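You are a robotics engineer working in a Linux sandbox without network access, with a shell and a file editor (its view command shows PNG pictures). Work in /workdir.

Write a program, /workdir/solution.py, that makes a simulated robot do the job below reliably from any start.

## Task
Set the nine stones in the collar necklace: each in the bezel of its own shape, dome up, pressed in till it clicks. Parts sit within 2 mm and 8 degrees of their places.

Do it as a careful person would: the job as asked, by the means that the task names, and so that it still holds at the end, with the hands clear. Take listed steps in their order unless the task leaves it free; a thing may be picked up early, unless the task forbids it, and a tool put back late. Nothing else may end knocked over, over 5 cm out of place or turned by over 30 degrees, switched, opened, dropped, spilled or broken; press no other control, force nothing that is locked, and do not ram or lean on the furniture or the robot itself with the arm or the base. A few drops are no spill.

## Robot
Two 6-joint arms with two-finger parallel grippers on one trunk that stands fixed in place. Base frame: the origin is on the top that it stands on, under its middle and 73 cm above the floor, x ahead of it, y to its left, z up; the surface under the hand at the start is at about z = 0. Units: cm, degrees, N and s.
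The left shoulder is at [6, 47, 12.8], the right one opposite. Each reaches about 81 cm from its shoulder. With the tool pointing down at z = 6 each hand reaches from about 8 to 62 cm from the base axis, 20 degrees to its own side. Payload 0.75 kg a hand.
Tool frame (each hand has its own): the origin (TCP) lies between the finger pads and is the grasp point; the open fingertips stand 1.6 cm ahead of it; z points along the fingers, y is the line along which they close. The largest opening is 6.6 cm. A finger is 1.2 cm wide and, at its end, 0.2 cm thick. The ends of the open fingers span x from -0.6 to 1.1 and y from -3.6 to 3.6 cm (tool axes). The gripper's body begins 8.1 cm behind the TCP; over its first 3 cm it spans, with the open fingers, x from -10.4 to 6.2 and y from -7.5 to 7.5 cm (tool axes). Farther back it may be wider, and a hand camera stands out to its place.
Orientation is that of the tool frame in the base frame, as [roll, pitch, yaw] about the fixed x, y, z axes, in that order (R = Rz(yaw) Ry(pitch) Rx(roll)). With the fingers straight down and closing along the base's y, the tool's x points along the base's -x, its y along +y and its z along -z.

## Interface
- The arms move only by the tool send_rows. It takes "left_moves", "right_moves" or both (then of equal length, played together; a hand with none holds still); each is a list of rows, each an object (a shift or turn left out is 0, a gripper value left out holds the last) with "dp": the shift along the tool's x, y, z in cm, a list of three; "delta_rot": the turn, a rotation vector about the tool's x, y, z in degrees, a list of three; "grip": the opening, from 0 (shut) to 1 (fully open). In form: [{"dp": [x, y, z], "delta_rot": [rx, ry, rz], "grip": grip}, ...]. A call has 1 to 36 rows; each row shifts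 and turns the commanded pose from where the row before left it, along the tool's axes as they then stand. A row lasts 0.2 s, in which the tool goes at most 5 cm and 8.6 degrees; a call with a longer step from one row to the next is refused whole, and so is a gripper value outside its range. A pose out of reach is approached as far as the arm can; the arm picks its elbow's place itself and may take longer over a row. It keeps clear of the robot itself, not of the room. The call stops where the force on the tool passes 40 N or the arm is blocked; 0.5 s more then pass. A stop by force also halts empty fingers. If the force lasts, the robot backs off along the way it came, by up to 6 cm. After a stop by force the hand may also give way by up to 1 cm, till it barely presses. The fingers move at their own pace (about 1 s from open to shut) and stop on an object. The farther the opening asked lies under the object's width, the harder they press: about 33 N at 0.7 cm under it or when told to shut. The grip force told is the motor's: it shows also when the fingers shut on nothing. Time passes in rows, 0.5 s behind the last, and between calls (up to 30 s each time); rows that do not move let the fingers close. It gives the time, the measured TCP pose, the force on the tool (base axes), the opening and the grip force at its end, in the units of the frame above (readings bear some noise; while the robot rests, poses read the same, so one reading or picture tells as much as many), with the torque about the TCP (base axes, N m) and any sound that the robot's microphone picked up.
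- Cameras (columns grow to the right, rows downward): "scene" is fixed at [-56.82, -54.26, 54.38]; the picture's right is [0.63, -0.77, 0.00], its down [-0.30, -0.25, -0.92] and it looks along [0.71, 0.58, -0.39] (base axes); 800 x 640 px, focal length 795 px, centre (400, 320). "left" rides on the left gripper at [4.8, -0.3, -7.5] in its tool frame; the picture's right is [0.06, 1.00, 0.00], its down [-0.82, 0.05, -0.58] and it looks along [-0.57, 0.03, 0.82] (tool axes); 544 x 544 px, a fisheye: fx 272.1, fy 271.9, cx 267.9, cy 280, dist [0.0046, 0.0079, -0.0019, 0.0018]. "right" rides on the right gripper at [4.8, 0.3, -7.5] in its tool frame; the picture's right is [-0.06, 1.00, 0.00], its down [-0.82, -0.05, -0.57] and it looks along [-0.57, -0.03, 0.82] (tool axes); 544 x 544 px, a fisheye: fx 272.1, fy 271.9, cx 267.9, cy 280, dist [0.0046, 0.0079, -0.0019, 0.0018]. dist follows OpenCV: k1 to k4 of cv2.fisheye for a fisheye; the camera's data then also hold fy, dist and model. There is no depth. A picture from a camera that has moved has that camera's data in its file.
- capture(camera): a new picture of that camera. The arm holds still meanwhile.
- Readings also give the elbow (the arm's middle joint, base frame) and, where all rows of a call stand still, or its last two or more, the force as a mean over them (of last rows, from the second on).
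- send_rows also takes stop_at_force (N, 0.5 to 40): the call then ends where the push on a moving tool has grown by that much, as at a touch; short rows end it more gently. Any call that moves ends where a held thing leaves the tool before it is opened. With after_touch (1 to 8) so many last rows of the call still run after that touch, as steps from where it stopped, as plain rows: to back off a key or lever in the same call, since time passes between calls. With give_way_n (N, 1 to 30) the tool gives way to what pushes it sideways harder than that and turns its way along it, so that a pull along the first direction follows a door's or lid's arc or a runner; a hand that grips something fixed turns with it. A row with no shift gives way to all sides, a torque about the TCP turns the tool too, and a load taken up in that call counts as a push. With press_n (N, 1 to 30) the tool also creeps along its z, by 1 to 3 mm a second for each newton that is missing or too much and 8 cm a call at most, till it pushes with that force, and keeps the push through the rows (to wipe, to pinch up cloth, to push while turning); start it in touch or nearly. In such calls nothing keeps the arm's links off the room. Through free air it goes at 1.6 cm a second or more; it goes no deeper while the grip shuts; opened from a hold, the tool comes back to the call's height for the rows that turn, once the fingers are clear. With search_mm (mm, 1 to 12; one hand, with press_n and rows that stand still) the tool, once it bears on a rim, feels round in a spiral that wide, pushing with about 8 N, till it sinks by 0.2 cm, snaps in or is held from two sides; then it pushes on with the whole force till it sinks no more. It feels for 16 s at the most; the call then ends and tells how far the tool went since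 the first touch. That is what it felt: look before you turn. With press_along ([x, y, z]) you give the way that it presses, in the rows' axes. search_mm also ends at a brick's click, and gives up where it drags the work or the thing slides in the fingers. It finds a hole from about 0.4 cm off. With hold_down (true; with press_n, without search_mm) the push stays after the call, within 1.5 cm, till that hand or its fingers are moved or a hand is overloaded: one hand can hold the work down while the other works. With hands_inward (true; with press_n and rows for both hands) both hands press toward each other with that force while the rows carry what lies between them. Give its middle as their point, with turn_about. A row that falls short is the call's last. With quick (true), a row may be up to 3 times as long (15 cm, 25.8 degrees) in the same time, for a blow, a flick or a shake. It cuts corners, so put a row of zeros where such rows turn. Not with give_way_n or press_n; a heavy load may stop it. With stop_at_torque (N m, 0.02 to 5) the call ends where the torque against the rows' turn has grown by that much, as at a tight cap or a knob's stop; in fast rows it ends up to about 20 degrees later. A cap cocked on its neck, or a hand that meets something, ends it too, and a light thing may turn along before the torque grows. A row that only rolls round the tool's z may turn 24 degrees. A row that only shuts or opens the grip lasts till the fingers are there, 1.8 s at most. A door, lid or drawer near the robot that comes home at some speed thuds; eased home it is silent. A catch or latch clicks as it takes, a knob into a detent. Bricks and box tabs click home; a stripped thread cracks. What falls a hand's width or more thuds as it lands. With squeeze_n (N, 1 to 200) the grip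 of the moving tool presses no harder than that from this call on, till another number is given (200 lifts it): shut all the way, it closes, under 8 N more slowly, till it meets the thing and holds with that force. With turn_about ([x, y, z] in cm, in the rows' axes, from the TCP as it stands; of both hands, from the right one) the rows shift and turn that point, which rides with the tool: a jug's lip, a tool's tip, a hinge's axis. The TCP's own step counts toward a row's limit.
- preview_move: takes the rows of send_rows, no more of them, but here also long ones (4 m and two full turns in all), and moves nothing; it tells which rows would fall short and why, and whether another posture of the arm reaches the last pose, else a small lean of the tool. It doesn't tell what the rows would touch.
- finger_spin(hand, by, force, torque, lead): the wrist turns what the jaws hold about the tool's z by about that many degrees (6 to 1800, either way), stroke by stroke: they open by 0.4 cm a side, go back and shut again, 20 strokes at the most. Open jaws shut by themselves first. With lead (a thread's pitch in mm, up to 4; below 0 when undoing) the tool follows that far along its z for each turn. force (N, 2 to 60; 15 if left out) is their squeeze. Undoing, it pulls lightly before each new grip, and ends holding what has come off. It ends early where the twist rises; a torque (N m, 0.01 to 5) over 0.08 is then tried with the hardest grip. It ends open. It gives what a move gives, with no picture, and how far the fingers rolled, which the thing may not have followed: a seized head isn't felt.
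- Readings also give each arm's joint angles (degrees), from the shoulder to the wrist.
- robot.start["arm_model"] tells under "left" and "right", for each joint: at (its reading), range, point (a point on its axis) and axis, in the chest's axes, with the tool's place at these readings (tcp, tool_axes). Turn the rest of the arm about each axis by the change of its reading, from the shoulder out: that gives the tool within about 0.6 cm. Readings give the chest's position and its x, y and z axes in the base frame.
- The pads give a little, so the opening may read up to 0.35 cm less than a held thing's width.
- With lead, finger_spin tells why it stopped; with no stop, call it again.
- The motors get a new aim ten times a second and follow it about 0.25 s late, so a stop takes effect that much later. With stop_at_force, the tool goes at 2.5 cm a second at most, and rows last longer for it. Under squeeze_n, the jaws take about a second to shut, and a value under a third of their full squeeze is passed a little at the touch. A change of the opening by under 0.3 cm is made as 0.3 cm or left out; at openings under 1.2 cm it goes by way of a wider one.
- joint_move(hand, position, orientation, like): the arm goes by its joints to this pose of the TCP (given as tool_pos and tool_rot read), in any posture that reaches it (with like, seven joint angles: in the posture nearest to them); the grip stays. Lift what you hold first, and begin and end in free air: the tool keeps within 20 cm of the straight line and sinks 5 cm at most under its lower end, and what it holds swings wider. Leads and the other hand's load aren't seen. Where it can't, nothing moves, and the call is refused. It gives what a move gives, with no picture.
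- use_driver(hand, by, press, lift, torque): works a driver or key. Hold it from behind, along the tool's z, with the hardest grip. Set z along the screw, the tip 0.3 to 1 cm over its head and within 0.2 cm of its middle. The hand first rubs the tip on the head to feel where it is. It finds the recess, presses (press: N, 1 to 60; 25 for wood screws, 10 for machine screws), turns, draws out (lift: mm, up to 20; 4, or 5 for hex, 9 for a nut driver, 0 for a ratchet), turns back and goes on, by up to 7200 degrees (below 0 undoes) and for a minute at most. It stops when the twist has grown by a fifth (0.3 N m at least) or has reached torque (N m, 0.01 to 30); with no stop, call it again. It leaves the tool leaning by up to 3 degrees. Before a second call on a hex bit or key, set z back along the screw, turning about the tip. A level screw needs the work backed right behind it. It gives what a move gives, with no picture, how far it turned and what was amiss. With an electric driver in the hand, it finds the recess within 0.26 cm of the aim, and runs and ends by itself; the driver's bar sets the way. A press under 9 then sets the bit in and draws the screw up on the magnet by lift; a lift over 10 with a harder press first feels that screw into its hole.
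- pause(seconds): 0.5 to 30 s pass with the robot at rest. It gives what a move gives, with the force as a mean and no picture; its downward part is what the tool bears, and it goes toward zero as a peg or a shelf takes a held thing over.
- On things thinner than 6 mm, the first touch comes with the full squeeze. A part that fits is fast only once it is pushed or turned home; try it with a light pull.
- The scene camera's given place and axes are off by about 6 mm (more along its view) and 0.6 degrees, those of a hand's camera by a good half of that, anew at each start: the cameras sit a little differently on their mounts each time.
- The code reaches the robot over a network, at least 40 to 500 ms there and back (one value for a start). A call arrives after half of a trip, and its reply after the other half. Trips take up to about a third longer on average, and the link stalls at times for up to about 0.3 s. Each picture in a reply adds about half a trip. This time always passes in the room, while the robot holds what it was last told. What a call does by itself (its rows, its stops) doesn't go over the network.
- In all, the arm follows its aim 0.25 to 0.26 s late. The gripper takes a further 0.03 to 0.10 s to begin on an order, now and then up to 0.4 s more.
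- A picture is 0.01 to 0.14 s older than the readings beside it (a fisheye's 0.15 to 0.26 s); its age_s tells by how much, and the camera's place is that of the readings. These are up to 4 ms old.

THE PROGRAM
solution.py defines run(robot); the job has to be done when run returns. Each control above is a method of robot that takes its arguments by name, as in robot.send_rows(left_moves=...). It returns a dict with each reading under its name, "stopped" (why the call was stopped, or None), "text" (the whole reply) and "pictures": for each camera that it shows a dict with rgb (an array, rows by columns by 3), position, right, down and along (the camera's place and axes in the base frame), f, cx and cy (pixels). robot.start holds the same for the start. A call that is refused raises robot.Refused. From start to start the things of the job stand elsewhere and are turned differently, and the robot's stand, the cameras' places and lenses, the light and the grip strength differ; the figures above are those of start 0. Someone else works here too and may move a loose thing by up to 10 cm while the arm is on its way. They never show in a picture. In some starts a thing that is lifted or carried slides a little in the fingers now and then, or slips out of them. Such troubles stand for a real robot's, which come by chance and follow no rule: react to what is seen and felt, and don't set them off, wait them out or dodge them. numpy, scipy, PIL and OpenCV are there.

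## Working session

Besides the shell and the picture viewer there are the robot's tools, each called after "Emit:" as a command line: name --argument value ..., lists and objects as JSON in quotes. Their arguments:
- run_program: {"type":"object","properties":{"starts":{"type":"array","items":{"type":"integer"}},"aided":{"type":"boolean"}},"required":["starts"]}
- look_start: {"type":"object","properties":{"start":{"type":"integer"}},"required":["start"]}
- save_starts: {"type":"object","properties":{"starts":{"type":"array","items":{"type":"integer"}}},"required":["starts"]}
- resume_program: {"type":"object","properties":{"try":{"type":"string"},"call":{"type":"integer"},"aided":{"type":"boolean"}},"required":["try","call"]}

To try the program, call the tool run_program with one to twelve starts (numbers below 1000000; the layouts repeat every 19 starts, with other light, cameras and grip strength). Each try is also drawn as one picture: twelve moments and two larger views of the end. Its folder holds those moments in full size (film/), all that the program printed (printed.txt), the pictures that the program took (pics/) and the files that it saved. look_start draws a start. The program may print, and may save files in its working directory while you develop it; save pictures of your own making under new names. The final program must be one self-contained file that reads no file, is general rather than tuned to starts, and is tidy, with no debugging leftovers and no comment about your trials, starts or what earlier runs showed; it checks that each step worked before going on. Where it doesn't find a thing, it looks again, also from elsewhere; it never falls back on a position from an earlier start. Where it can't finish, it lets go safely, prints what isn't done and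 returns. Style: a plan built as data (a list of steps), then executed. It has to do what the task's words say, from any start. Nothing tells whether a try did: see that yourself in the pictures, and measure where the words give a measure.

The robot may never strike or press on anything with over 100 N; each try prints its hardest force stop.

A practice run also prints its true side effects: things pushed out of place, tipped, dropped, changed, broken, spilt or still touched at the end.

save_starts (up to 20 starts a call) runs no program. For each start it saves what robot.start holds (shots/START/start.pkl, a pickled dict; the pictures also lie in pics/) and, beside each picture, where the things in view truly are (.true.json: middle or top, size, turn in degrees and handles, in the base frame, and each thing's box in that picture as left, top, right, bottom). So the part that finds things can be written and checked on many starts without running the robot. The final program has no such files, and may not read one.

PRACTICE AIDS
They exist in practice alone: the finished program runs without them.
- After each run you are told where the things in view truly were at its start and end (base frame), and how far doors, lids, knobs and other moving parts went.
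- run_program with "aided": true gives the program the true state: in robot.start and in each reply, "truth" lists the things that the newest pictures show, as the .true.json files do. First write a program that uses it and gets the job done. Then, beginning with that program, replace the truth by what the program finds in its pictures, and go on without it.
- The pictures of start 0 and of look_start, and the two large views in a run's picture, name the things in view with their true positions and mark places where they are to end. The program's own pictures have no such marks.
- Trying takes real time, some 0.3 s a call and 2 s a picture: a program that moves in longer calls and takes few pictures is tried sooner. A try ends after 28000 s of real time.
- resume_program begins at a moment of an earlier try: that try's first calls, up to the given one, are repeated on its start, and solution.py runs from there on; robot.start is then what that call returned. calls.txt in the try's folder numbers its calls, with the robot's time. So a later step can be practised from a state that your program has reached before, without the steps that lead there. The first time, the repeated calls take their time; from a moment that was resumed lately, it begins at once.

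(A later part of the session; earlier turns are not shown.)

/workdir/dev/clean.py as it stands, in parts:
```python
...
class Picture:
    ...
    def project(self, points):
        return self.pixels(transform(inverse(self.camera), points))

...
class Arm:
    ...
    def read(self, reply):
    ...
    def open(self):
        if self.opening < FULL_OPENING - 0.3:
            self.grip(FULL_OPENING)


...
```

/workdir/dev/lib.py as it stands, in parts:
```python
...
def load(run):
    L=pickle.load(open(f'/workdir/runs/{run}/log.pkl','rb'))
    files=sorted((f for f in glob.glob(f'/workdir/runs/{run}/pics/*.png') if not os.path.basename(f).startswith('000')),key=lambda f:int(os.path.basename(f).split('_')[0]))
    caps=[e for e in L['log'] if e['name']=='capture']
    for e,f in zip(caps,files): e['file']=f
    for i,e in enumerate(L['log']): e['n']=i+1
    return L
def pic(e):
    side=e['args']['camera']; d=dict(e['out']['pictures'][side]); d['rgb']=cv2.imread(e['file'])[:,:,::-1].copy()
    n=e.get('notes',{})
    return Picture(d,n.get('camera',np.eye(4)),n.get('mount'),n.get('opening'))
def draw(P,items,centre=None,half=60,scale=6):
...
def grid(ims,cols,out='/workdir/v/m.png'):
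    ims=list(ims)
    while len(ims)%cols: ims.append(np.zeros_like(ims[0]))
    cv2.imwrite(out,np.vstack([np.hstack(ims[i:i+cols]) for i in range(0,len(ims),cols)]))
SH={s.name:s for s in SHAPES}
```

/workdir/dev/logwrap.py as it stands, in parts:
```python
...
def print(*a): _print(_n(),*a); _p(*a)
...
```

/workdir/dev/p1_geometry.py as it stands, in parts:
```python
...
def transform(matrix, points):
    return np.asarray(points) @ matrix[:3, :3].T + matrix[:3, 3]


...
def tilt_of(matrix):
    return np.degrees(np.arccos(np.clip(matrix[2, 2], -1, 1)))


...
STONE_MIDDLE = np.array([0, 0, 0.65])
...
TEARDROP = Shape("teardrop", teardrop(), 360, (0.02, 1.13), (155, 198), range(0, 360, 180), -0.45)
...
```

View /workdir/v/m.png

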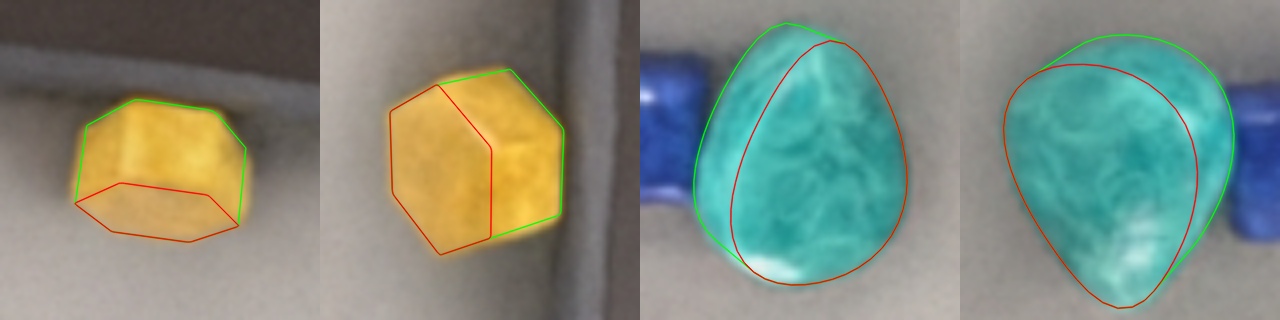

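Emit:
run_program --starts '[1,3,5,8,17,18]'

```text
start 1: the program ran to its end; ended at 1530 s after 1063 calls; force stops 0; side effects: none; picture: runs/020_start1/film.png
truly, at the start (base frame, cm): teardrop stone middle [32.6, -22.0, 1.6], turned -73.0 degrees; oval stone middle [25.1, 10.7, 1.6], turned 148.0 degrees; oval stone middle [18.4, -20.0, 1.6], turned -17.0 degrees; square stone middle [27.1, -26.9, 1.6], turned -30.0 degrees; square stone middle [17.7, 25.5, 0.7], turned -137.0 degrees; hexagonal stone middle [33.3, 11.7, 1.6], turned -4.0 degrees; hexagonal stone middle [22.9, -19.1, 1.6], turned 16.0 degrees; round stone middle [16.8, 9.0, 1.6], turned -34.0 degrees; round stone middle [19.3, -29.5, 1.6], turned 80.0 degrees; collar necklace middle [22.5, -5.5, 1.9], turned -90.0 degrees; grey bead board middle [22.5, -5.5, 0.6], turned -90.0 degrees
truly, at the end (base frame, cm): teardrop stone middle [16.7, -5.7, 3.3], turned -91.0 degrees; oval stone middle [24.7, -7.5, 3.1], turned 109.0 degrees; oval stone middle [17.8, -8.9, 3.3], turned 89.0 degrees; square stone middle [19.7, -11.4, 3.3], turned 89.0 degrees; square stone middle [19.7, 0.1, 3.3], turned 91.0 degrees; hexagonal stone middle [22.4, 1.6, 3.3], turned 90.0 degrees; hexagonal stone middle [22.4, -12.9, 3.3], turned 30.0 degrees; round stone middle [25.3, -2.4, 3.2], turned -64.0 degrees; round stone middle [25.3, -13.2, 3.3], turned 97.0 degrees
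 t=793 survey hexagonal 4 views; middle [23.86 -9.75  3.24] tilt 175 towards -150 misfit 0.039
#549 t=793 Setback: the hexagonal stone lies awkwardly.
#591 t=856 survey hexagonal 4 views; middle [25.35 -7.89  3.37] tilt 92 towards -137 misfit 0.029
#591 t=856 Setback: the hexagonal stone lies awkwardly.
#640 t=928 survey hexagonal 4 views; middle [25.64 -8.47  2.94] tilt 0 towards 96 misfit 0.016
#694 t=1000 survey oval 2 views; middle [24.07  6.9   1.49] tilt 82 towards 130 misfit 0.033
#694 t=1000 Setback: the oval stone lies awkwardly.
#706 t=1018 Setback: the right hand came down on something.
#731 t=1056 survey oval 4 views; middle [24.28  6.42  1.6 ] tilt 86 towards 128 misfit 0.040
#731 t=1056 Setback: the oval stone lies awkwardly.
#740 t=1074 Setback: the left hand came down on something.
#763 t=1100 survey oval 4 views; middle [24.34  6.29  1.6 ] tilt 90 towards -51 misfit 0.039
#763 t=1100 Setback: the oval stone lies awkwardly.
#804 t=1163 survey oval 4 views; middle [25.61 -8.72  3.08] tilt 97 towards -61 misfit 0.047
#804 t=1163 Setback: the oval stone lies awkwardly.
#844 t=1219 survey oval 4 views; middle [25.25 -3.17  2.86] tilt 178 towards 155 misfit 0.027
#844 t=1219 Setback: the oval stone lies awkwardly.
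#881 t=1275 Setback: INJECTED drop round [19.55  6.38  5.41].
#909 t=1312 survey round 4 views; middle [19.72  6.48  1.51] tilt 178 towards -168 misfit 0.016
#909 t=1312 Setback: the round stone lies awkwardly.
#918 t=1330 Setback: the left hand came down on something.
#941 t=1355 survey round 4 views; middle [19.75  6.48  1.51] tilt 180 towards -68 misfit 0.016
#941 t=1355 Setback: the round stone lies awkwardly.
#950 t=1373 Setback: the left hand came down on something.
#973 t=1398 survey round 4 views; middle [19.72  6.47  1.5 ] tilt 179 towards 164 misfit 0.015
#973 t=1398 Setback: the round stone lies awkwardly.
#982 t=1415 Setback: the left hand came down on something.
#1005 t=1440 survey round 4 views; middle [19.75  6.48  1.5 ] tilt 179 towards 65 misfit 0.018
#1005 t=1440 Setback: the round stone lies awkwardly.
#1014 t=1458 Setback: the left hand came down on something.
#1037 t=1483 survey round 4 views; middle [19.75  6.46  1.51] tilt 179 towards 92 misfit 0.021
#1037 t=1483 Setback: the round stone lies awkwardly.
#1063 t=1530 Not done: one oval bezel; it is empty.
#1063 t=1530 Not done: one round bezel; it is empty.
#1063 t=1530 7 of 9 stones are set.
#1063 t=1530 wall 2515 in pictures 982 n 105 in moves 1482 clock 1530.3

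start 3: the program ran to its end; ended at 1676 s after 1185 calls; force stops 0; side effects: none; picture: runs/020_start3/film.png
truly, at the start (base frame, cm): teardrop stone middle [26.9, -19.5, 1.6], turned 10.0 degrees; oval stone middle [33.0, 8.9, 1.6], turned 138.0 degrees; oval stone middle [15.2, -22.2, 1.6], turned -87.0 degrees; square stone middle [20.3, -21.3, 1.6], turned -76.0 degrees; square stone middle [11.7, 26.7, 0.7], turned -109.0 degrees; hexagonal stone middle [28.5, 8.6, 1.6], turned -116.0 degrees; hexagonal stone middle [30.8, -27.1, 1.6], turned -40.0 degrees; round stone middle [31.3, -20.5, 1.6], turned 127.0 degrees; round stone middle [15.0, -27.5, 1.6], turned -90.0 degrees
truly, at the end (base frame, cm): teardrop stone middle [16.7, -5.5, 3.3], turned -92.0 degrees; oval stone middle [33.0, 8.9, 1.6], turned 138.0 degrees; oval stone middle [24.9, -8.2, 3.3], turned 143.0 degrees; square stone middle [19.7, -11.3, 3.3], turned 90.0 degrees; square stone middle [19.7, 0.2, 3.3], turned 179.0 degrees; hexagonal stone middle [24.9, -3.1, 3.1], turned 62.0 degrees; hexagonal stone middle [22.4, -12.7, 3.3], turned 151.0 degrees; round stone middle [25.2, -13.1, 3.3], turned 42.0 degrees; round stone middle [15.0, -27.5, 1.6], turned -90.0 degrees
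und 4 views; middle [24.7  -3.18  2.96] tilt 1 towards 150 misfit 0.016
#678 t=967 Setback: INJECTED drop square [14.15 19.11  5.32].
#704 t=1000 survey square 4 views; middle [11.53 17.87  1.67] tilt 8 towards 70 misfit 0.045
#737 t=1050 Setback: the square stone didn't click.
#778 t=1107 survey square 4 views; middle [24.61 -3.25  3.12] tilt 174 towards 159 misfit 0.039
#778 t=1107 Setback: the square stone lies awkwardly.
#819 t=1174 survey square 4 views; middle [24.79 -3.04  3.34] tilt 92 towards -179 misfit 0.026
#819 t=1174 Setback: the square stone lies awkwardly.
#868 t=1251 survey square 4 views; middle [24.78 -3.39  2.93] tilt 2 towards -35 misfit 0.017
#920 t=1322 Setback: INJECTED drop hexagonal [22.91  2.52  5.24].
#948 t=1360 survey hexagonal 4 views; middle [22.91  3.07  3.47] tilt 22 towards 55 misfit 0.019
#948 t=1360 Setback: the hexagonal stone lies awkwardly.
#987 t=1409 survey hexagonal 4 views; middle [24.77 -3.2   3.02] tilt 179 towards 68 misfit 0.015
#987 t=1409 Setback: the hexagonal stone lies awkwardly.
#1027 t=1464 survey hexagonal 4 views; middle [24.64 -3.9   3.39] tilt 89 towards 32 misfit 0.028
#1027 t=1464 Setback: the hexagonal stone lies awkwardly.
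#1067 t=1521 survey hexagonal 4 views; middle [24.4  -3.25  3.14] tilt 127 towards -153 misfit 0.064
#1067 t=1521 Setback: the hexagonal stone isn't where it was.
#1089 t=1550 survey hexagonal 4 views; middle [24.6  -3.23  3.17] tilt 98 towards 169 misfit 0.066
#1089 t=1550 Setback: the hexagonal stone isn't where it was.
#1111 t=1579 survey hexagonal 4 views; middle [24.73 -3.09  3.09] tilt 144 towards -152 misfit 0.062
#1111 t=1579 Setback: the hexagonal stone isn't where it was.
#1133 t=1607 survey hexagonal 4 views; middle [24.63 -3.26  3.19] tilt 101 towards 171 misfit 0.065
#1133 t=1607 Setback: the hexagonal stone isn't where it was.
#1155 t=1636 survey hexagonal 4 views; middle [24.4  -3.19  3.14] tilt 131 towards -152 misfit 0.064
#1155 t=1636 Setback: the hexagonal stone isn't where it was.
#1177 t=1665 survey hexagonal 4 views; middle [24.61 -3.28  3.23] tilt 98 towards 177 misfit 0.064
#1177 t=1665 Setback: the hexagonal stone isn't where it was.
#1185 t=1676 Not done: one oval bezel; it is empty.
#1185 t=1676 Not done: one oval bezel; it is empty.
#1185 t=1676 Not done: one hexagonal bezel; it is empty.
#1185 t=1676 Not done: one round bezel; it is empty.
#1185 t=1676 5 of 9 stones are set.
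#1185 t=1676 wall 2912 in pictures 1206 n 137 in moves 1648 clock 1676.4

start 5: the program ran to its end; ended at 2449 s after 1572 calls; force stops 0; side effects: none; picture: runs/020_start5/film.png
truly, at the start (base frame, cm): teardrop stone middle [22.5, -27.0, 1.6], turned -55.0 degrees; oval stone middle [20.3, 12.0, 1.6], turned -29.0 degrees; oval stone middle [15.5, -21.0, 1.6], turned -70.0 degrees; square stone middle [32.6, -22.5, 1.6], turned -118.0 degrees; square stone middle [16.2, 25.5, 0.7], turned -73.0 degrees; hexagonal stone middle [24.6, 11.6, 1.6], turned 36.0 degrees; hexagonal stone middle [20.3, -19.6, 1.6], turned -143.0 degrees; round stone middle [33.9, 12.8, 1.6], turned -114.0 degrees; round stone middle [15.0, -27.5, 1.6], turned -90.0 degrees
truly, at the end (base frame, cm): teardrop stone middle [16.7, -5.5, 3.3], turned -91.0 degrees; oval stone middle [17.8, -2.3, 3.3], turned 90.0 degrees; oval stone middle [17.8, -8.7, 3.3], turned 90.0 degrees; square stone middle [19.7, -11.2, 3.3], turned -90.0 degrees; square stone middle [19.7, 0.2, 3.3], turned 89.0 degrees; hexagonal stone middle [22.3, 1.7, 3.3], turned 90.0 degrees; hexagonal stone middle [25.3, -8.0, 3.4], turned -2.0 degrees; round stone middle [25.2, 2.1, 3.3], turned -139.0 degrees; round stone middle [25.2, -13.1, 3.3], turned -80.0 degrees
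 square [23.52 -1.79  5.43].
#838 t=1302 survey square 4 views; middle [23.44 -1.64  2.95] tilt 1 towards -143 misfit 0.014
#886 t=1374 Setback: INJECTED drop round [ 17.93 -23.86   5.45].
#911 t=1411 survey round 4 views; middle [ 17.92 -23.81   1.44] tilt 178 towards 104 misfit 0.012
#911 t=1411 Setback: the round stone lies awkwardly.
#955 t=1478 survey round 4 views; middle [25.44 -3.11  3.21] tilt 94 towards 18 misfit 0.019
#955 t=1478 Setback: the round stone lies awkwardly.
#999 t=1546 survey round 4 views; middle [24.88 -2.93  2.95] tilt 1 towards 138 misfit 0.015
#1055 t=1628 survey hexagonal 5 views; middle [24.57 11.72  1.43] tilt 0 towards 166 misfit 0.018
#1055 t=1628 Setback: the hexagonal stone lies awkwardly.
#1098 t=1707 survey hexagonal 4 views; middle [25.1  -2.8   2.93] tilt 2 towards 48 misfit 0.016
#1108 t=1720 Setback: INJECTED drop hexagonal [24.36 -1.65  5.27].
#1133 t=1756 survey hexagonal 4 views; middle [24.51 -1.73  2.98] tilt 179 towards -150 misfit 0.016
#1133 t=1756 Setback: the hexagonal stone lies awkwardly.
#1176 t=1820 survey hexagonal 4 views; middle [25.34 -2.81  3.37] tilt 91 towards 7 misfit 0.046
#1176 t=1820 Setback: the hexagonal stone lies awkwardly.
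#1214 t=1877 survey hexagonal 4 views; middle [25.1  -2.85  2.99] tilt 176 towards -137 misfit 0.017
#1214 t=1877 Setback: the hexagonal stone lies awkwardly.
#1254 t=1938 survey hexagonal 4 views; middle [24.53 -2.94  3.4 ] tilt 90 towards 125 misfit 0.020
#1254 t=1938 Setback: the hexagonal stone lies awkwardly.
#1296 t=2011 survey hexagonal 4 views; middle [25.15 -2.76  3.  ] tilt 179 towards -49 misfit 0.018
#1296 t=2011 Setback: the hexagonal stone lies awkwardly.
#1340 t=2081 survey hexagonal 4 views; middle [25.   -2.91  3.33] tilt 90 towards -168 misfit 0.049
#1340 t=2081 Setback: the hexagonal stone lies awkwardly.
#1379 t=2139 survey hexagonal 4 views; middle [25.13 -2.97  2.93] tilt 1 towards 165 misfit 0.016
#1443 t=2237 survey round 5 views; middle [33.9  13.08  1.51] tilt 179 towards -2 misfit 0.020
#1443 t=2237 Setback: the round stone lies awkwardly.
#1488 t=2311 survey round 4 views; middle [24.74 -2.77  3.28] tilt 91 towards 167 misfit 0.018
#1488 t=2311 Setback: the round stone lies awkwardly.
#1530 t=2386 survey round 4 views; middle [25.2  -2.91  3.01] tilt 3 towards -6 misfit 0.014
#1572 t=2448 Not done: one hexagonal bezel; it is empty.
#1572 t=2448 8 of 9 stones are set.
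#1572 t=2448 wall 3839 in pictures 1533 n 172 in moves 2234 clock 2448.4

start 8: the program ran to its end; ended at 1704 s after 1362 calls; force stops 0; side effects: none; picture: runs/020_start8/film.png
truly, at the start (base frame, cm): teardrop stone middle [22.5, -12.0, 1.6], turned -55.0 degrees; oval stone middle [20.9, 30.8, 1.6], turned 38.0 degrees; oval stone middle [17.4, -4.4, 1.6], turned -178.0 degrees; square stone middle [27.9, -10.3, 1.6], turned -65.0 degrees; square stone middle [13.4, 34.1, 1.6], turned -137.0 degrees; hexagonal stone middle [26.6, 24.5, 1.6], turned 174.0 degrees; hexagonal stone middle [28.1, -5.1, 1.6], turned -23.0 degrees; round stone middle [31.5, 24.0, 1.6], turned 13.0 degrees; round stone middle [15.0, -12.5, 1.6], turned -90.0 degrees; collar necklace middle [22.5, 9.5, 1.9], turned -90.0 degrees; grey bead board middle [22.5, 9.5, 0.6], turned -90.0 degrees
truly, at the end (base frame, cm): teardrop stone middle [16.7, 9.5, 3.3], turned -90.0 degrees; oval stone middle [17.8, 12.7, 3.3], turned -90.0 degrees; oval stone middle [17.8, 6.3, 3.3], turned 90.0 degrees; square stone middle [19.7, 3.8, 3.3], turned -87.0 degrees; square stone middle [19.7, 15.2, 3.3], turned 90.0 degrees; hexagonal stone middle [22.4, 16.7, 3.3], turned -30.0 degrees; hexagonal stone middle [22.4, 2.3, 3.3], turned -150.0 degrees; round stone middle [25.2, 17.1, 3.3], turned -1.0 degrees; round stone middle [25.2, 1.9, 3.3], turned -117.0 degrees; collar necklace middle [22.5, 9.5, 1.9], turned -90.0 degrees; grey bead board middle [22.5, 9.5, 0.6], turned -90.0 degrees
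ds -166 misfit 0.017
#518 t=642 survey hexagonal 5 views; middle [26.37 24.39  1.36] tilt 176 towards -110 misfit 0.019
#518 t=642 Setback: the hexagonal stone lies awkwardly.
#557 t=692 survey hexagonal 4 views; middle [25.94  6.8   3.01] tilt 179 towards -120 misfit 0.018
#557 t=692 Setback: the hexagonal stone lies awkwardly.
#589 t=740 survey hexagonal 2 views; middle [25.67  6.82  3.68] tilt 93 towards -124 misfit 0.035
#589 t=740 Setback: the hexagonal stone lies awkwardly.
#634 t=808 survey hexagonal 4 views; middle [24.96  7.1   3.21] tilt 175 towards 67 misfit 0.039
#634 t=808 Setback: the hexagonal stone lies awkwardly.
#673 t=857 survey hexagonal 4 views; middle [25.29  6.32  3.41] tilt 92 towards 57 misfit 0.028
#673 t=857 Setback: the hexagonal stone lies awkwardly.
#712 t=906 survey hexagonal 4 views; middle [24.9   6.81  2.97] tilt 1 towards -22 misfit 0.018
#801 t=1010 Setback: INJECTED drop teardrop [17.31 -4.37  5.54].
#821 t=1032 Setback: the grip on the round stone failed.
#847 t=1063 survey round 4 views; middle [ 20.15 -14.86   1.56] tilt 136 towards 94 misfit 0.023
#847 t=1063 Setback: the round stone lies awkwardly.
#888 t=1120 survey round 4 views; middle [25.05  7.74  3.19] tilt 5 towards -118 misfit 0.040
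#922 t=1162 Setback: the round stone didn't click.
#965 t=1208 survey round 5 views; middle [24.96 11.86  3.24] tilt 0 towards 100 misfit 0.036
#997 t=1250 Setback: the round stone didn't click.
#1040 t=1296 survey round 5 views; middle [24.97 11.98  3.3 ] tilt 177 towards 82 misfit 0.035
#1040 t=1296 Setback: the round stone lies awkwardly.
#1086 t=1356 survey round 4 views; middle [25.09  6.58  3.25] tilt 89 towards 81 misfit 0.018
#1086 t=1356 Setback: the round stone lies awkwardly.
#1129 t=1412 survey round 4 views; middle [24.86  6.8   3.04] tilt 179 towards 156 misfit 0.014
#1129 t=1412 Setback: the round stone lies awkwardly.
#1176 t=1472 survey round 4 views; middle [25.05  6.84  3.27] tilt 93 towards -22 misfit 0.020
#1176 t=1472 Setback: the round stone lies awkwardly.
#1225 t=1533 survey round 5 views; middle [24.73 12.02  2.97] tilt 2 towards -27 misfit 0.012
#1275 t=1594 survey teardrop 4 views; middle [17.07 -4.5   1.31] tilt 178 towards -14 misfit 0.017
#1275 t=1594 Setback: the teardrop stone lies awkwardly.
#1326 t=1651 survey teardrop 4 views; middle [24.12  6.71  3.  ] tilt 1 towards -158 misfit 0.016
#1362 t=1704 9 of 9 stones are set.
#1362 t=1704 wall 2998 in pictures 1205 n 137 in moves 1731 clock 1704.3

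start 17: the program ran to its end; ended at 1947 s after 1338 calls; force stops 0; side effects: none; picture: runs/020_start17/film.png
truly, at the start (base frame, cm): teardrop stone middle [29.9, -9.4, 1.6], turned -149.0 degrees; oval stone middle [15.0, 27.0, 1.6], turned -50.0 degrees; oval stone middle [19.5, -6.7, 1.6], turned 177.0 degrees; square stone middle [15.8, -5.3, 1.6], turned -110.0 degrees; square stone middle [17.2, 34.5, 1.6], turned 170.0 degrees; hexagonal stone middle [28.0, 30.1, 1.6], turned 110.0 degrees; hexagonal stone middle [24.9, -4.9, 1.6], turned -10.0 degrees; round stone middle [27.6, 23.3, 1.6], turned -116.0 degrees; round stone middle [15.0, -12.5, 1.6], turned -90.0 degrees; collar necklace middle [22.5, 9.5, 1.9], turned -90.0 degrees; grey bead board middle [22.5, 9.5, 0.6], turned -90.0 degrees
truly, at the end (base frame, cm): teardrop stone middle [16.7, 9.5, 3.3], turned -88.0 degrees; oval stone middle [24.2, 7.4, 3.1], turned -31.0 degrees; oval stone middle [17.8, 6.3, 3.3], turned -90.0 degrees; square stone middle [19.7, 3.8, 3.3], turned -179.0 degrees; square stone middle [19.7, 15.3, 3.3], turned -180.0 degrees; hexagonal stone middle [22.4, 16.7, 3.3], turned 30.0 degrees; hexagonal stone middle [22.4, 2.3, 3.3], turned -90.0 degrees; round stone middle [25.2, 17.1, 3.3], turned -161.0 degrees; round stone middle [25.2, 1.9, 3.3], turned -105.0 degrees; collar necklace middle [22.5, 9.5, 1.9], turned -90.0 degrees
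 t=599 Setback: the oval stone lies awkwardly.
#455 t=658 survey oval 4 views; middle [24.24  6.63  2.86] tilt 179 towards 96 misfit 0.027
#455 t=658 Setback: the oval stone lies awkwardly.
#496 t=716 survey oval 4 views; middle [23.58  6.93  2.87] tilt 178 towards 120 misfit 0.027
#496 t=716 Setback: the oval stone lies awkwardly.
#537 t=774 survey oval 4 views; middle [23.53  6.93  2.88] tilt 180 towards 124 misfit 0.025
#537 t=774 Setback: the oval stone lies awkwardly.
#576 t=830 survey oval 4 views; middle [23.64  6.99  2.9 ] tilt 178 towards 135 misfit 0.028
#576 t=830 Setback: the oval stone lies awkwardly.
#617 t=892 Setback: INJECTED drop square [18.58 19.12  5.36].
#646 t=935 survey square 5 views; middle [18.65 24.32  1.72] tilt 92 towards -109 misfit 0.037
#646 t=935 Setback: the square stone lies awkwardly.
#692 t=1002 survey square 5 views; middle [24.48 11.82  3.  ] tilt 2 towards -119 misfit 0.017
#740 t=1065 Setback: INJECTED drop hexagonal [25.6  25.43  5.37].
#767 t=1106 Setback: the hexagonal stone isn't where it was.
#793 t=1141 survey hexagonal 5 views; middle [25.87 25.25  1.45] tilt 180 towards 117 misfit 0.020
#793 t=1141 Setback: the hexagonal stone lies awkwardly.
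#803 t=1158 Setback: the left hand came down on something.
#830 t=1194 survey hexagonal 5 views; middle [25.86 25.26  1.44] tilt 180 towards -161 misfit 0.018
#830 t=1194 Setback: the hexagonal stone lies awkwardly.
#877 t=1262 survey hexagonal 5 views; middle [23.83 12.    3.37] tilt 86 towards -176 misfit 0.040
#877 t=1262 Setback: the hexagonal stone lies awkwardly.
#920 t=1324 survey hexagonal 5 views; middle [24.42 11.51  2.98] tilt 1 towards -23 misfit 0.030
#1072 t=1565 survey square 4 views; middle [14.88 -5.7   1.32] tilt 177 towards 93 misfit 0.027
#1072 t=1565 Setback: the square stone lies awkwardly.
#1123 t=1634 survey square 5 views; middle [24.05 12.26  3.07] tilt 2 towards 22 misfit 0.024
#1134 t=1650 Setback: INJECTED drop square [22.22  8.96  5.36].
#1160 t=1685 survey square 4 views; middle [22.09  8.98  3.08] tilt 2 towards -109 misfit 0.015
#1214 t=1765 survey hexagonal 4 views; middle [24.   -5.45  1.39] tilt 175 towards -54 misfit 0.020
#1214 t=1765 Setback: the hexagonal stone lies awkwardly.
#1261 t=1835 survey hexagonal 5 views; middle [25.43 11.67  3.05] tilt 1 towards 72 misfit 0.027
#1338 t=1947 Not done: one oval bezel; it is empty.
#1338 t=1947 8 of 9 stones are set.
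#1338 t=1947 wall 3241 in pictures 1290 n 145 in moves 1887 clock 1946.6

start 18: the program ran to its end; ended at 1900 s after 1378 calls; force stops 0; side effects: none; picture: runs/020_start18/film.png
truly, at the start (base frame, cm): teardrop stone middle [26.6, -16.5, 1.6], turned -63.0 degrees; oval stone middle [22.1, 18.0, 1.6], turned -164.0 degrees; oval stone middle [19.5, -10.2, 1.6], turned -155.0 degrees; square stone middle [24.6, -11.5, 1.6], turned -169.0 degrees; square stone middle [20.3, 25.4, 1.6], turned -41.0 degrees; hexagonal stone middle [15.8, 22.5, 1.6], turned -17.0 degrees; hexagonal stone middle [30.3, -10.9, 1.6], turned 20.0 degrees; round stone middle [28.0, 24.6, 1.6], turned -125.0 degrees; round stone middle [13.8, -8.9, 1.6], turned 156.0 degrees; collar necklace middle [22.5, 4.5, 1.9], turned -90.0 degrees; grey bead board middle [22.5, 4.5, 0.6], turned -90.0 degrees
truly, at the end (base frame, cm): teardrop stone middle [16.7, 4.5, 3.3], turned -91.0 degrees; oval stone middle [17.8, 7.7, 3.3], turned 91.0 degrees; oval stone middle [17.8, 1.3, 3.3], turned -90.0 degrees; square stone middle [19.7, -1.3, 3.3], turned -179.0 degrees; square stone middle [19.7, 10.2, 3.3], turned 0.0 degrees; hexagonal stone middle [22.4, 11.7, 3.3], turned -30.0 degrees; hexagonal stone middle [22.4, -2.7, 3.3], turned -31.0 degrees; round stone middle [25.2, 12.1, 3.3], turned -172.0 degrees; round stone middle [24.7, 2.2, 3.2], turned 108.0 degrees
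 Setback: the hexagonal stone lies awkwardly.
#791 t=1055 survey hexagonal 4 views; middle [25.35  2.75  3.  ] tilt 178 towards 160 misfit 0.015
#791 t=1055 Setback: the hexagonal stone lies awkwardly.
#809 t=1085 Setback: the left arm doesn't reach [24.8  2.6  5.8].
#810 t=1086 Setback: the left arm doesn't reach [24.8  2.6  5.4].
#811 t=1087 Setback: the left arm doesn't reach [24.8  2.6  5.4].
#812 t=1088 Setback: the left arm doesn't reach [24.9  2.5  5.5].
#814 t=1090 Setback: the left arm doesn't reach [24.9  2.5  5.8].
#815 t=1091 Setback: the left arm doesn't reach [24.9  2.4  6.7].
#844 t=1135 survey hexagonal 5 views; middle [24.8   1.97  3.38] tilt 91 towards -22 misfit 0.030
#844 t=1135 Setback: the hexagonal stone lies awkwardly.
#889 t=1198 survey hexagonal 5 views; middle [24.91  7.52  2.96] tilt 2 towards -153 misfit 0.019
#949 t=1283 survey round 4 views; middle [13.17 -7.99  1.37] tilt 1 towards 91 misfit 0.018
#949 t=1283 Setback: the round stone lies awkwardly.
#996 t=1355 survey round 5 views; middle [25.13  7.48  3.01] tilt 179 towards 72 misfit 0.012
#996 t=1355 Setback: the round stone lies awkwardly.
#1041 t=1415 survey round 5 views; middle [25.14  7.45  3.24] tilt 91 towards -105 misfit 0.020
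#1041 t=1415 Setback: the round stone lies awkwardly.
#1078 t=1474 survey round 2 views; middle [25.17  7.51  3.06] tilt 178 towards 41 misfit 0.013
#1078 t=1474 Setback: the round stone lies awkwardly.
#1125 t=1537 survey round 5 views; middle [24.73  2.67  3.27] tilt 91 towards 154 misfit 0.019
#1125 t=1537 Setback: the round stone lies awkwardly.
#1171 t=1609 survey round 5 views; middle [25.22  7.42  2.98] tilt 179 towards 158 misfit 0.014
#1171 t=1609 Setback: the round stone lies awkwardly.
#1214 t=1668 survey round 5 views; middle [25.17  7.36  3.21] tilt 93 towards -24 misfit 0.019
#1214 t=1668 Setback: the round stone lies awkwardly.
#1263 t=1739 survey round 5 views; middle [24.75  2.46  3.05] tilt 179 towards 114 misfit 0.016
#1263 t=1739 Setback: the round stone lies awkwardly.
#1306 t=1796 survey round 5 views; middle [24.98  2.36  3.25] tilt 93 towards -17 misfit 0.021
#1306 t=1796 Setback: the round stone lies awkwardly.
#1353 t=1863 survey round 5 views; middle [24.92  7.69  3.01] tilt 179 towards 69 misfit 0.015
#1353 t=1863 Setback: the round stone lies awkwardly.
#1378 t=1900 Not done: one round bezel; it is empty.
#1378 t=1900 8 of 9 stones are set.
#1378 t=1900 wall 3186 in pictures 1294 n 148 in moves 1828 clock 1900.4
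```

```bash
cd /workdir/dev; cat > s1.py <<'E'
exec(open('/workdir/dev/lib.py').read())
S=[]
for run in sys.argv[2:]:
    L=load(run); log=L['log']
    caps=[e for e in log if e['name']=='capture']
    for i,e in enumerate(log):
        for name,T,mis,views in e.get('surveys',[]):
            V=[]
            for cam,px,ol in views:
                c=[c for c in caps if 'camera' in c.get('notes',{}) and np.allclose(c['notes']['camera'],cam)][0]
                V.append(({k:c[k] for k in ('args','out','file','notes')},px,ol))
            # what came of it
            nxt=[]
            for f in log[i+1:]:
                if f['tag']=='survey' and nxt: break
                if f['tag']!='survey' and (not nxt or nxt[-1]!=f['tag']): nxt.append(f['tag'])
                if 'heard: snap' in f['out'].get('text',''): nxt.append('SNAP'); break
            S.append(dict(run=run,n=e['n'],name=name,T=T,mis=mis,views=V,nxt=nxt))
pickle.dump(S,open(sys.argv[1],'wb'))
ab={'pick_up_awkward':'A','set_aside':'S','pick_up':'P','carry':'C','lower_in':'L','check_seat':'K','press':'R','find_stones':'F','locate':'l','SNAP':'*','put_down':'D'}
last=None
for i,s in enumerate(S):
    m=transform(s['T'],STONE_MIDDLE)
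    print(('\n'+s['run']+'\n' if s['run']!=last else '')+f"[{i} {s['name'][:3]} ({m[0]:.0f},{m[1]:.0f},{m[2]:.1f}) {tilt_of(s['T']):.0f} .{s['mis']*1000:03.0f} {''.join(ab.get(x,'?') for x in s['nxt'])[:7]}]",end=' '); last=s['run']
E
python3 s1.py sv20.pkl $(cd ../runs; ls -d 020_*)
```

```text
020_start1
[0 tea (26,-16,3.3) 22 .023 ASD] [1 tea (25,-4,3.0) 0 .020 PCLKR*] [2 ova (24,6,1.6) 89 .038 AlPCLKR] [3 hex (24,10,1.6) 176 .042 ASD] [4 hex (26,-8,3.3) 137 .021 ASD] [5 hex (24,-10,3.2) 175 .039 ASD] [6 hex (25,-8,3.4) 92 .029 ASD] [7 hex (26,-8,2.9) 0 .016 PCLKR*] [8 ova (24,7,1.5) 82 .033 A] [9 ova (24,6,1.6) 86 .040 A] [10 ova (24,6,1.6) 90 .039 ASD] [11 ova (26,-9,3.1) 97 .047 ASD] [12 ova (25,-3,2.9) 178 .027 ASDlPCS] [13 rou (20,6,1.5) 178 .016 A] [14 rou (20,6,1.5) 180 .016 A] [15 rou (20,6,1.5) 179 .015 A] [16 rou (20,6,1.5) 179 .018 A] [17 rou (20,6,1.5) 179 .021 ASD?] 
020_start17
[18 ova (18,0,3.0) 172 .026 ASD] [19 ova (26,6,3.2) 92 .046 ASD] [20 ova (24,7,3.1) 1 .027 PCLKR*] [21 ova (14,27,1.4) 180 .028 ASD] [22 ova (24,6,2.9) 178 .028 ASD] [23 ova (24,7,2.9) 178 .028 ASD] [24 ova (25,6,3.1) 91 .044 ASD] [25 ova (24,7,2.9) 179 .026 ASD] [26 ova (24,7,3.3) 92 .041 ASD] [27 ova (24,7,2.9) 179 .027 ASD] [28 ova (24,7,2.9) 178 .027 ASD] [29 ova (24,7,2.9) 180 .025 ASD] [30 ova (24,7,2.9) 178 .028 ASDlPCS] [31 squ (19,24,1.7) 92 .037 ASD] [32 squ (24,12,3.0) 2 .017 PCLKR*] [33 hex (26,25,1.5) 180 .020 A] [34 hex (26,25,1.4) 180 .018 ASD] [35 hex (24,12,3.4) 86 .040 ASD] [36 hex (24,12,3.0) 1 .030 PCLKR*] [37 squ (15,-6,1.3) 177 .027 ASD] [38 squ (24,12,3.1) 2 .024 PCSF] [39 squ (22,9,3.1) 2 .015 PCLKR*] [40 hex (24,-5,1.4) 175 .020 ASD] [41 hex (25,12,3.1) 1 .027 PCLKR*] 
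020_start18
[42 squ (18,-4,3.2) 179 .037 ASD] [43 squ (25,2,3.5) 92 .036 ASD] [44 squ (25,7,2.9) 2 .035 PCLKR*] [45 squ (21,26,1.5) 3 .027 PCLKR*] [46 hex (19,20,1.4) 178 .020 ASD] [47 hex (25,2,3.4) 92 .030 ASD] [48 hex (25,3,3.0) 3 .018 PCLKR*] [49 rou (28,17,1.7) 133 .029 ASD] [50 rou (25,7,3.3) 136 .030 ASD] [51 rou (25,8,3.3) 90 .024 ASD] [52 rou (25,7,3.0) 2 .013 PCLKR*] [53 hex (30,-11,1.3) 178 .022 ASD] [54 hex (25,3,3.0) 178 .015 ASDF] [55 hex (25,2,3.4) 91 .030 ASD] [56 hex (25,8,3.0) 2 .019 PCLKR*] [57 rou (13,-8,1.4) 1 .018 ASD] [58 rou (25,7,3.0) 179 .012 ASD] [59 rou (25,7,3.2) 91 .020 ASD] [60 rou (25,8,3.1) 178 .013 ASD] [61 rou (25,3,3.3) 91 .019 ASD] [62 rou (25,7,3.0) 179 .014 ASD] [63 rou (25,7,3.2) 93 .019 ASD] [64 rou (25,2,3.0) 179 .016 ASD] [65 rou (25,2,3.2) 93 .021 ASD] [66 rou (25,8,3.0) 179 .015 ASD?] 
020_start3
[67 ova (15,-15,3.0) 178 .055 ASD] [68 rou (24,-25,1.5) 178 .011 ASD] [69 rou (25,-3,3.2) 93 .018 ASD] [70 rou (25,-3,3.0) 1 .015 PCSF] [71 rou (25,-1,3.1) 180 .020 ASD] [72 rou (24,-3,3.3) 92 .020 ASD] [73 rou (25,-3,3.0) 180 .013 ASD] [74 rou (25,-3,3.2) 92 .020 ASD] [75 rou (25,-3,3.1) 178 .017 ASD] [76 rou (24,-3,3.3) 92 .018 A] [77 rou (24,-3,3.3) 89 .018 ASD] [78 rou (25,-3,3.0) 1 .016 PCLKR*] [79 squ (12,18,1.7) 8 .045 PCLKRAS] [80 squ (25,-3,3.1) 174 .039 ASD] [81 squ (25,-3,3.3) 92 .026 ASD] [82 squ (25,-3,2.9) 2 .017 PCLKR*] [83 hex (23,3,3.5) 22 .019 ASD] [84 hex (25,-3,3.0) 179 .015 ASD] [85 hex (25,-4,3.4) 89 .028 ASD] [86 hex (24,-3,3.1) 127 .064 F] [87 hex (25,-3,3.2) 98 .066 F] [88 hex (25,-3,3.1) 144 .062 F] [89 hex (25,-3,3.2) 101 .065 F] [90 hex (24,-3,3.1) 131 .064 F] [91 hex (25,-3,3.2) 98 .064 F?] 
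020_start5
[92 tea (19,-18,1.9) 26 .025 ASD] [93 tea (25,-8,2.8) 180 .018 ASD] [94 tea (26,-8,2.8) 179 .019 ASD] [95 tea (26,-8,3.0) 1 .017 PCLKR*] [96 ova (17,-15,3.0) 0 .017 PCLKR*] [97 squ (28,-22,1.7) 93 .041 ASD] [98 squ (25,-8,3.0) 1 .015 PCLKR*] [99 hex (20,-21,1.5) 178 .022 ASD] [100 hex (26,-8,3.4) 91 .043 ASD] [101 hex (25,-8,3.1) 122 .063 F] [102 hex (25,-8,3.2) 125 .061 F] [103 hex (25,-8,3.2) 177 .046 ASD] [104 ova (20,12,1.5) 1 .015 PCLKR*] [105 squ (16,25,0.5) 179 .016 ASD] [106 squ (27,-3,3.2) 179 .041 ASD] [107 squ (25,-3,3.3) 91 .025 ASD] [108 squ (25,-3,2.9) 0 .016 PCSF] [109 squ (23,-2,2.9) 1 .014 PCLKR*] [110 rou (18,-24,1.4) 178 .012 ASD] [111 rou (25,-3,3.2) 94 .019 ASD] [112 rou (25,-3,3.0) 1 .015 PCLKR*] [113 hex (25,12,1.4) 0 .018 ASD] [114 hex (25,-3,2.9) 2 .016 PCSF] [115 hex (25,-2,3.0) 179 .016 ASD] [116 hex (25,-3,3.4) 91 .046 ASD] [117 hex (25,-3,3.0) 176 .017 ASD] [118 hex (25,-3,3.4) 90 .020 ASD] [119 hex (25,-3,3.0) 179 .018 ASD] [120 hex (25,-3,3.3) 90 .049 ASD] [121 hex (25,-3,2.9) 1 .016 PCLKR*] [122 rou (34,13,1.5) 179 .020 ASD] [123 rou (25,-3,3.3) 91 .018 ASD] [124 rou (25,-3,3.0) 3 .014 PCLKR*] 
020_start8
[125 hex (21,-8,1.6) 93 .041 ASD] [126 hex (25,7,3.4) 91 .042 ASD] [127 hex (25,7,3.0) 1 .021 PCLKR*] [128 squ (18,22,1.8) 157 .049 ASD] [129 squ (26,9,3.3) 90 .025 ASD] [130 squ (25,7,3.0) 1 .017 PCLKR*] [131 hex (26,24,1.4) 176 .019 ASD] [132 hex (26,7,3.0) 179 .018 ASD] [133 hex (26,7,3.7) 93 .035 ASD] [134 hex (25,7,3.2) 175 .039 ASD] [135 hex (25,6,3.4) 92 .028 ASD] [136 hex (25,7,3.0) 1 .018 PCLKR*] [137 rou (20,-15,1.6) 136 .023 ASD] [138 rou (25,8,3.2) 5 .040 PCLKRAS] [139 rou (25,12,3.2) 0 .036 PCLKRAS] [140 rou (25,12,3.3) 177 .035 ASD] [141 rou (25,7,3.3) 89 .018 ASD] [142 rou (25,7,3.0) 179 .014 ASD] [143 rou (25,7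,3.3) 93 .020 ASD] [144 rou (25,12,3.0) 2 .012 PCLKR*] [145 tea (17,-5,1.3) 178 .017 ASD] [146 tea (24,7,3.0) 1 .016 PCLKR*] 
```

```bash
cd /workdir/dev; cat > s2.py <<'E'
exec(open('/workdir/dev/lib.py').read())
S=pickle.load(open('sv20.pkl','rb'))
ims=[]
for i in map(int,sys.argv[1:]):
    s=S[i]; sh=SH[s['name']]
    for c,px,ol in (s['views']*2)[:4]:
        P=pic(c); n=len(sh.outline)
        im=draw(P,[(P.project(transform(s['T'],sh.mesh)),(0,255,0),'hull')],px,33 if sh is not TEARDROP else 44,3 if sh is not TEARDROP else 2.25)
        cv2.putText(im,f"{i} {tilt_of(s['T']):.0f}",(2,14),0,0.5,(255,255,255),1); ims.append(im)
grid(ims,8)
E
python3 s2.py 7 5 84 85 52 140 142 141 82 80 37 81 20 18 27 19
```

```text
(no output)
```

View /workdir/v/m.png

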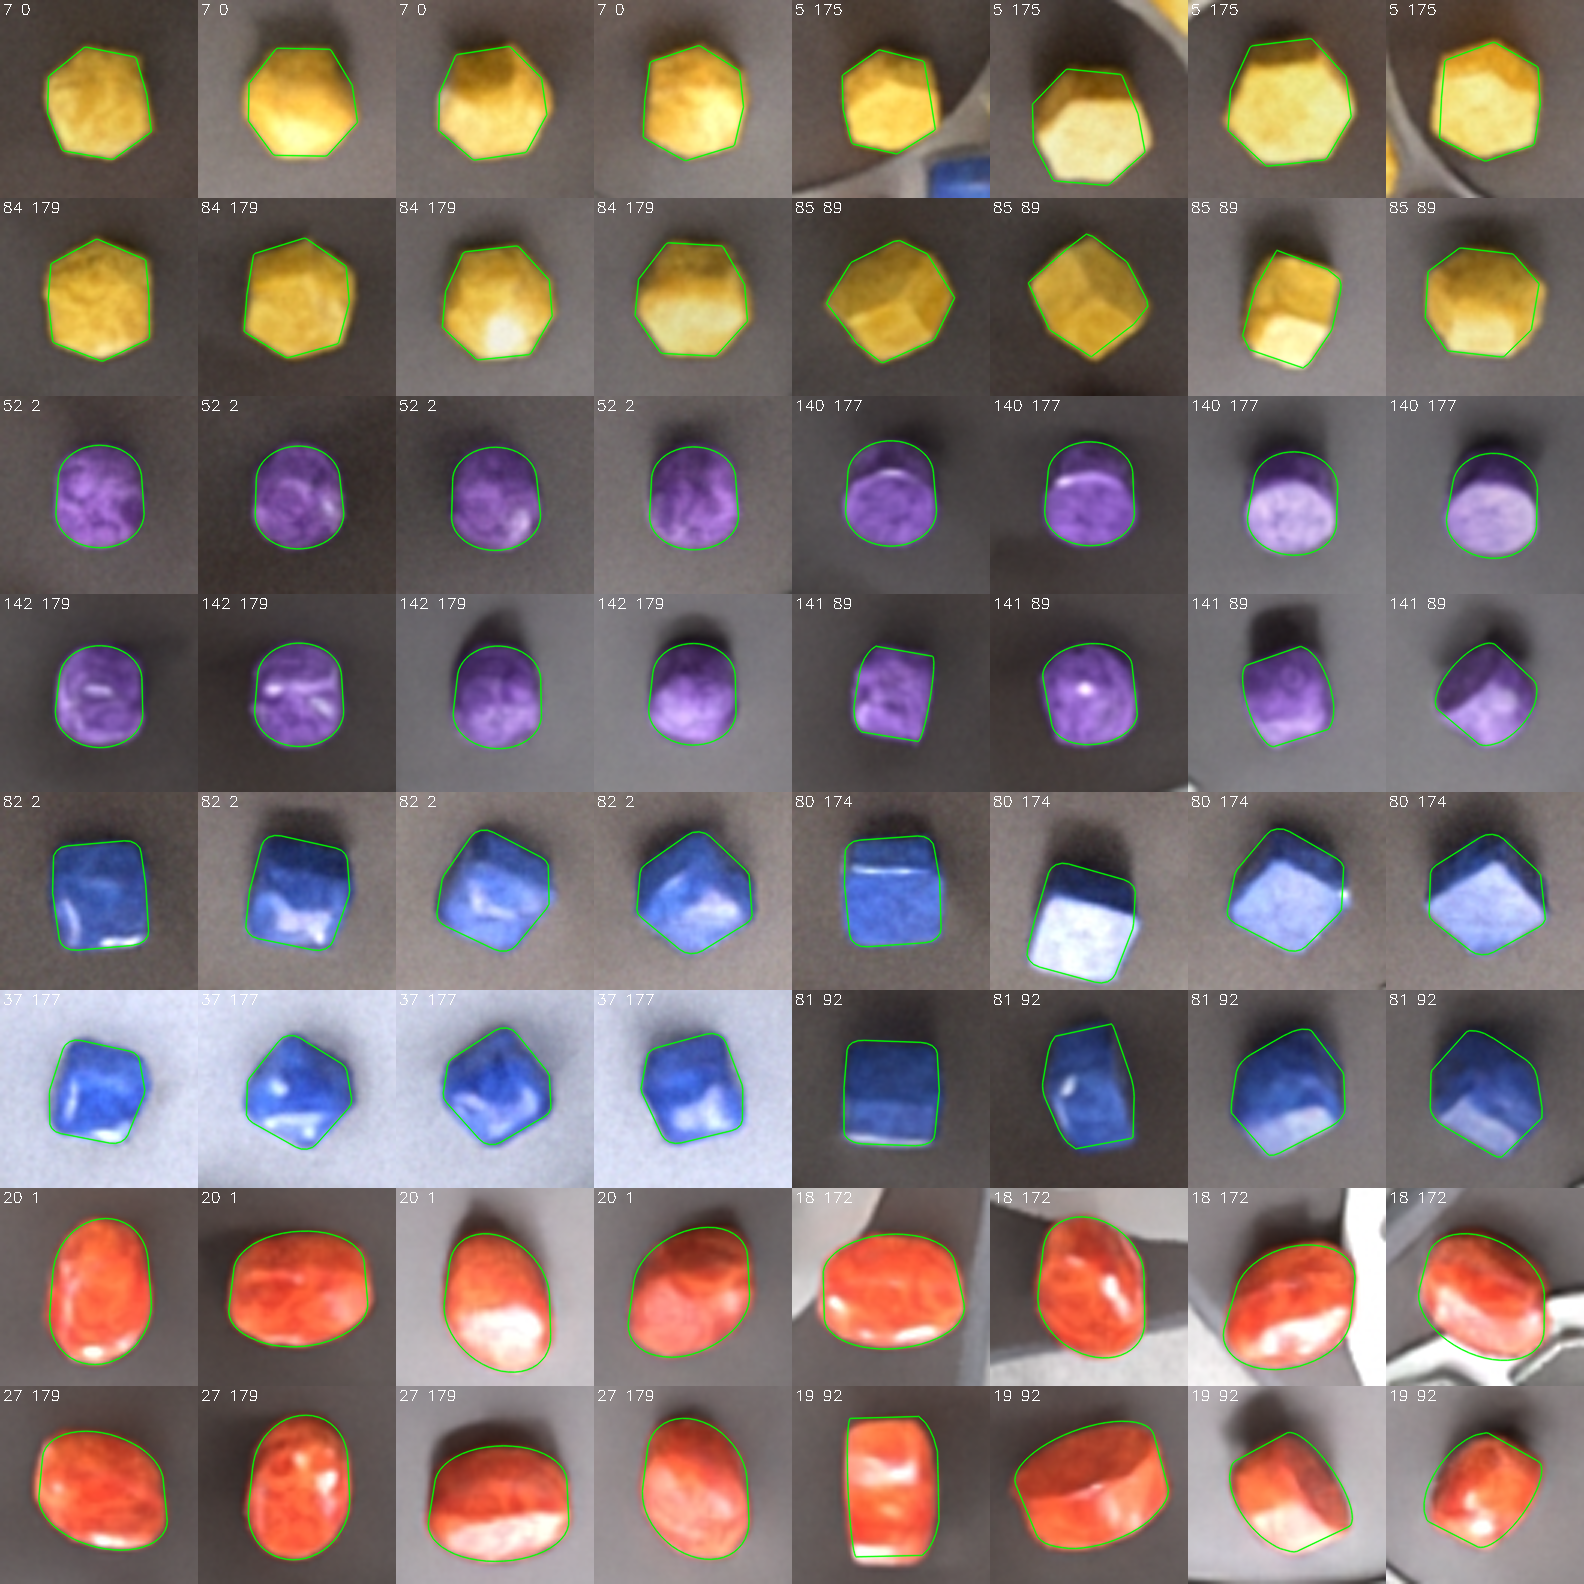

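```bash
cd /workdir/dev; python3 s2.py 86 101 103 79 138 3 67 128 4 49 50 137 100 133 10 11
```

```text
(no output)
```

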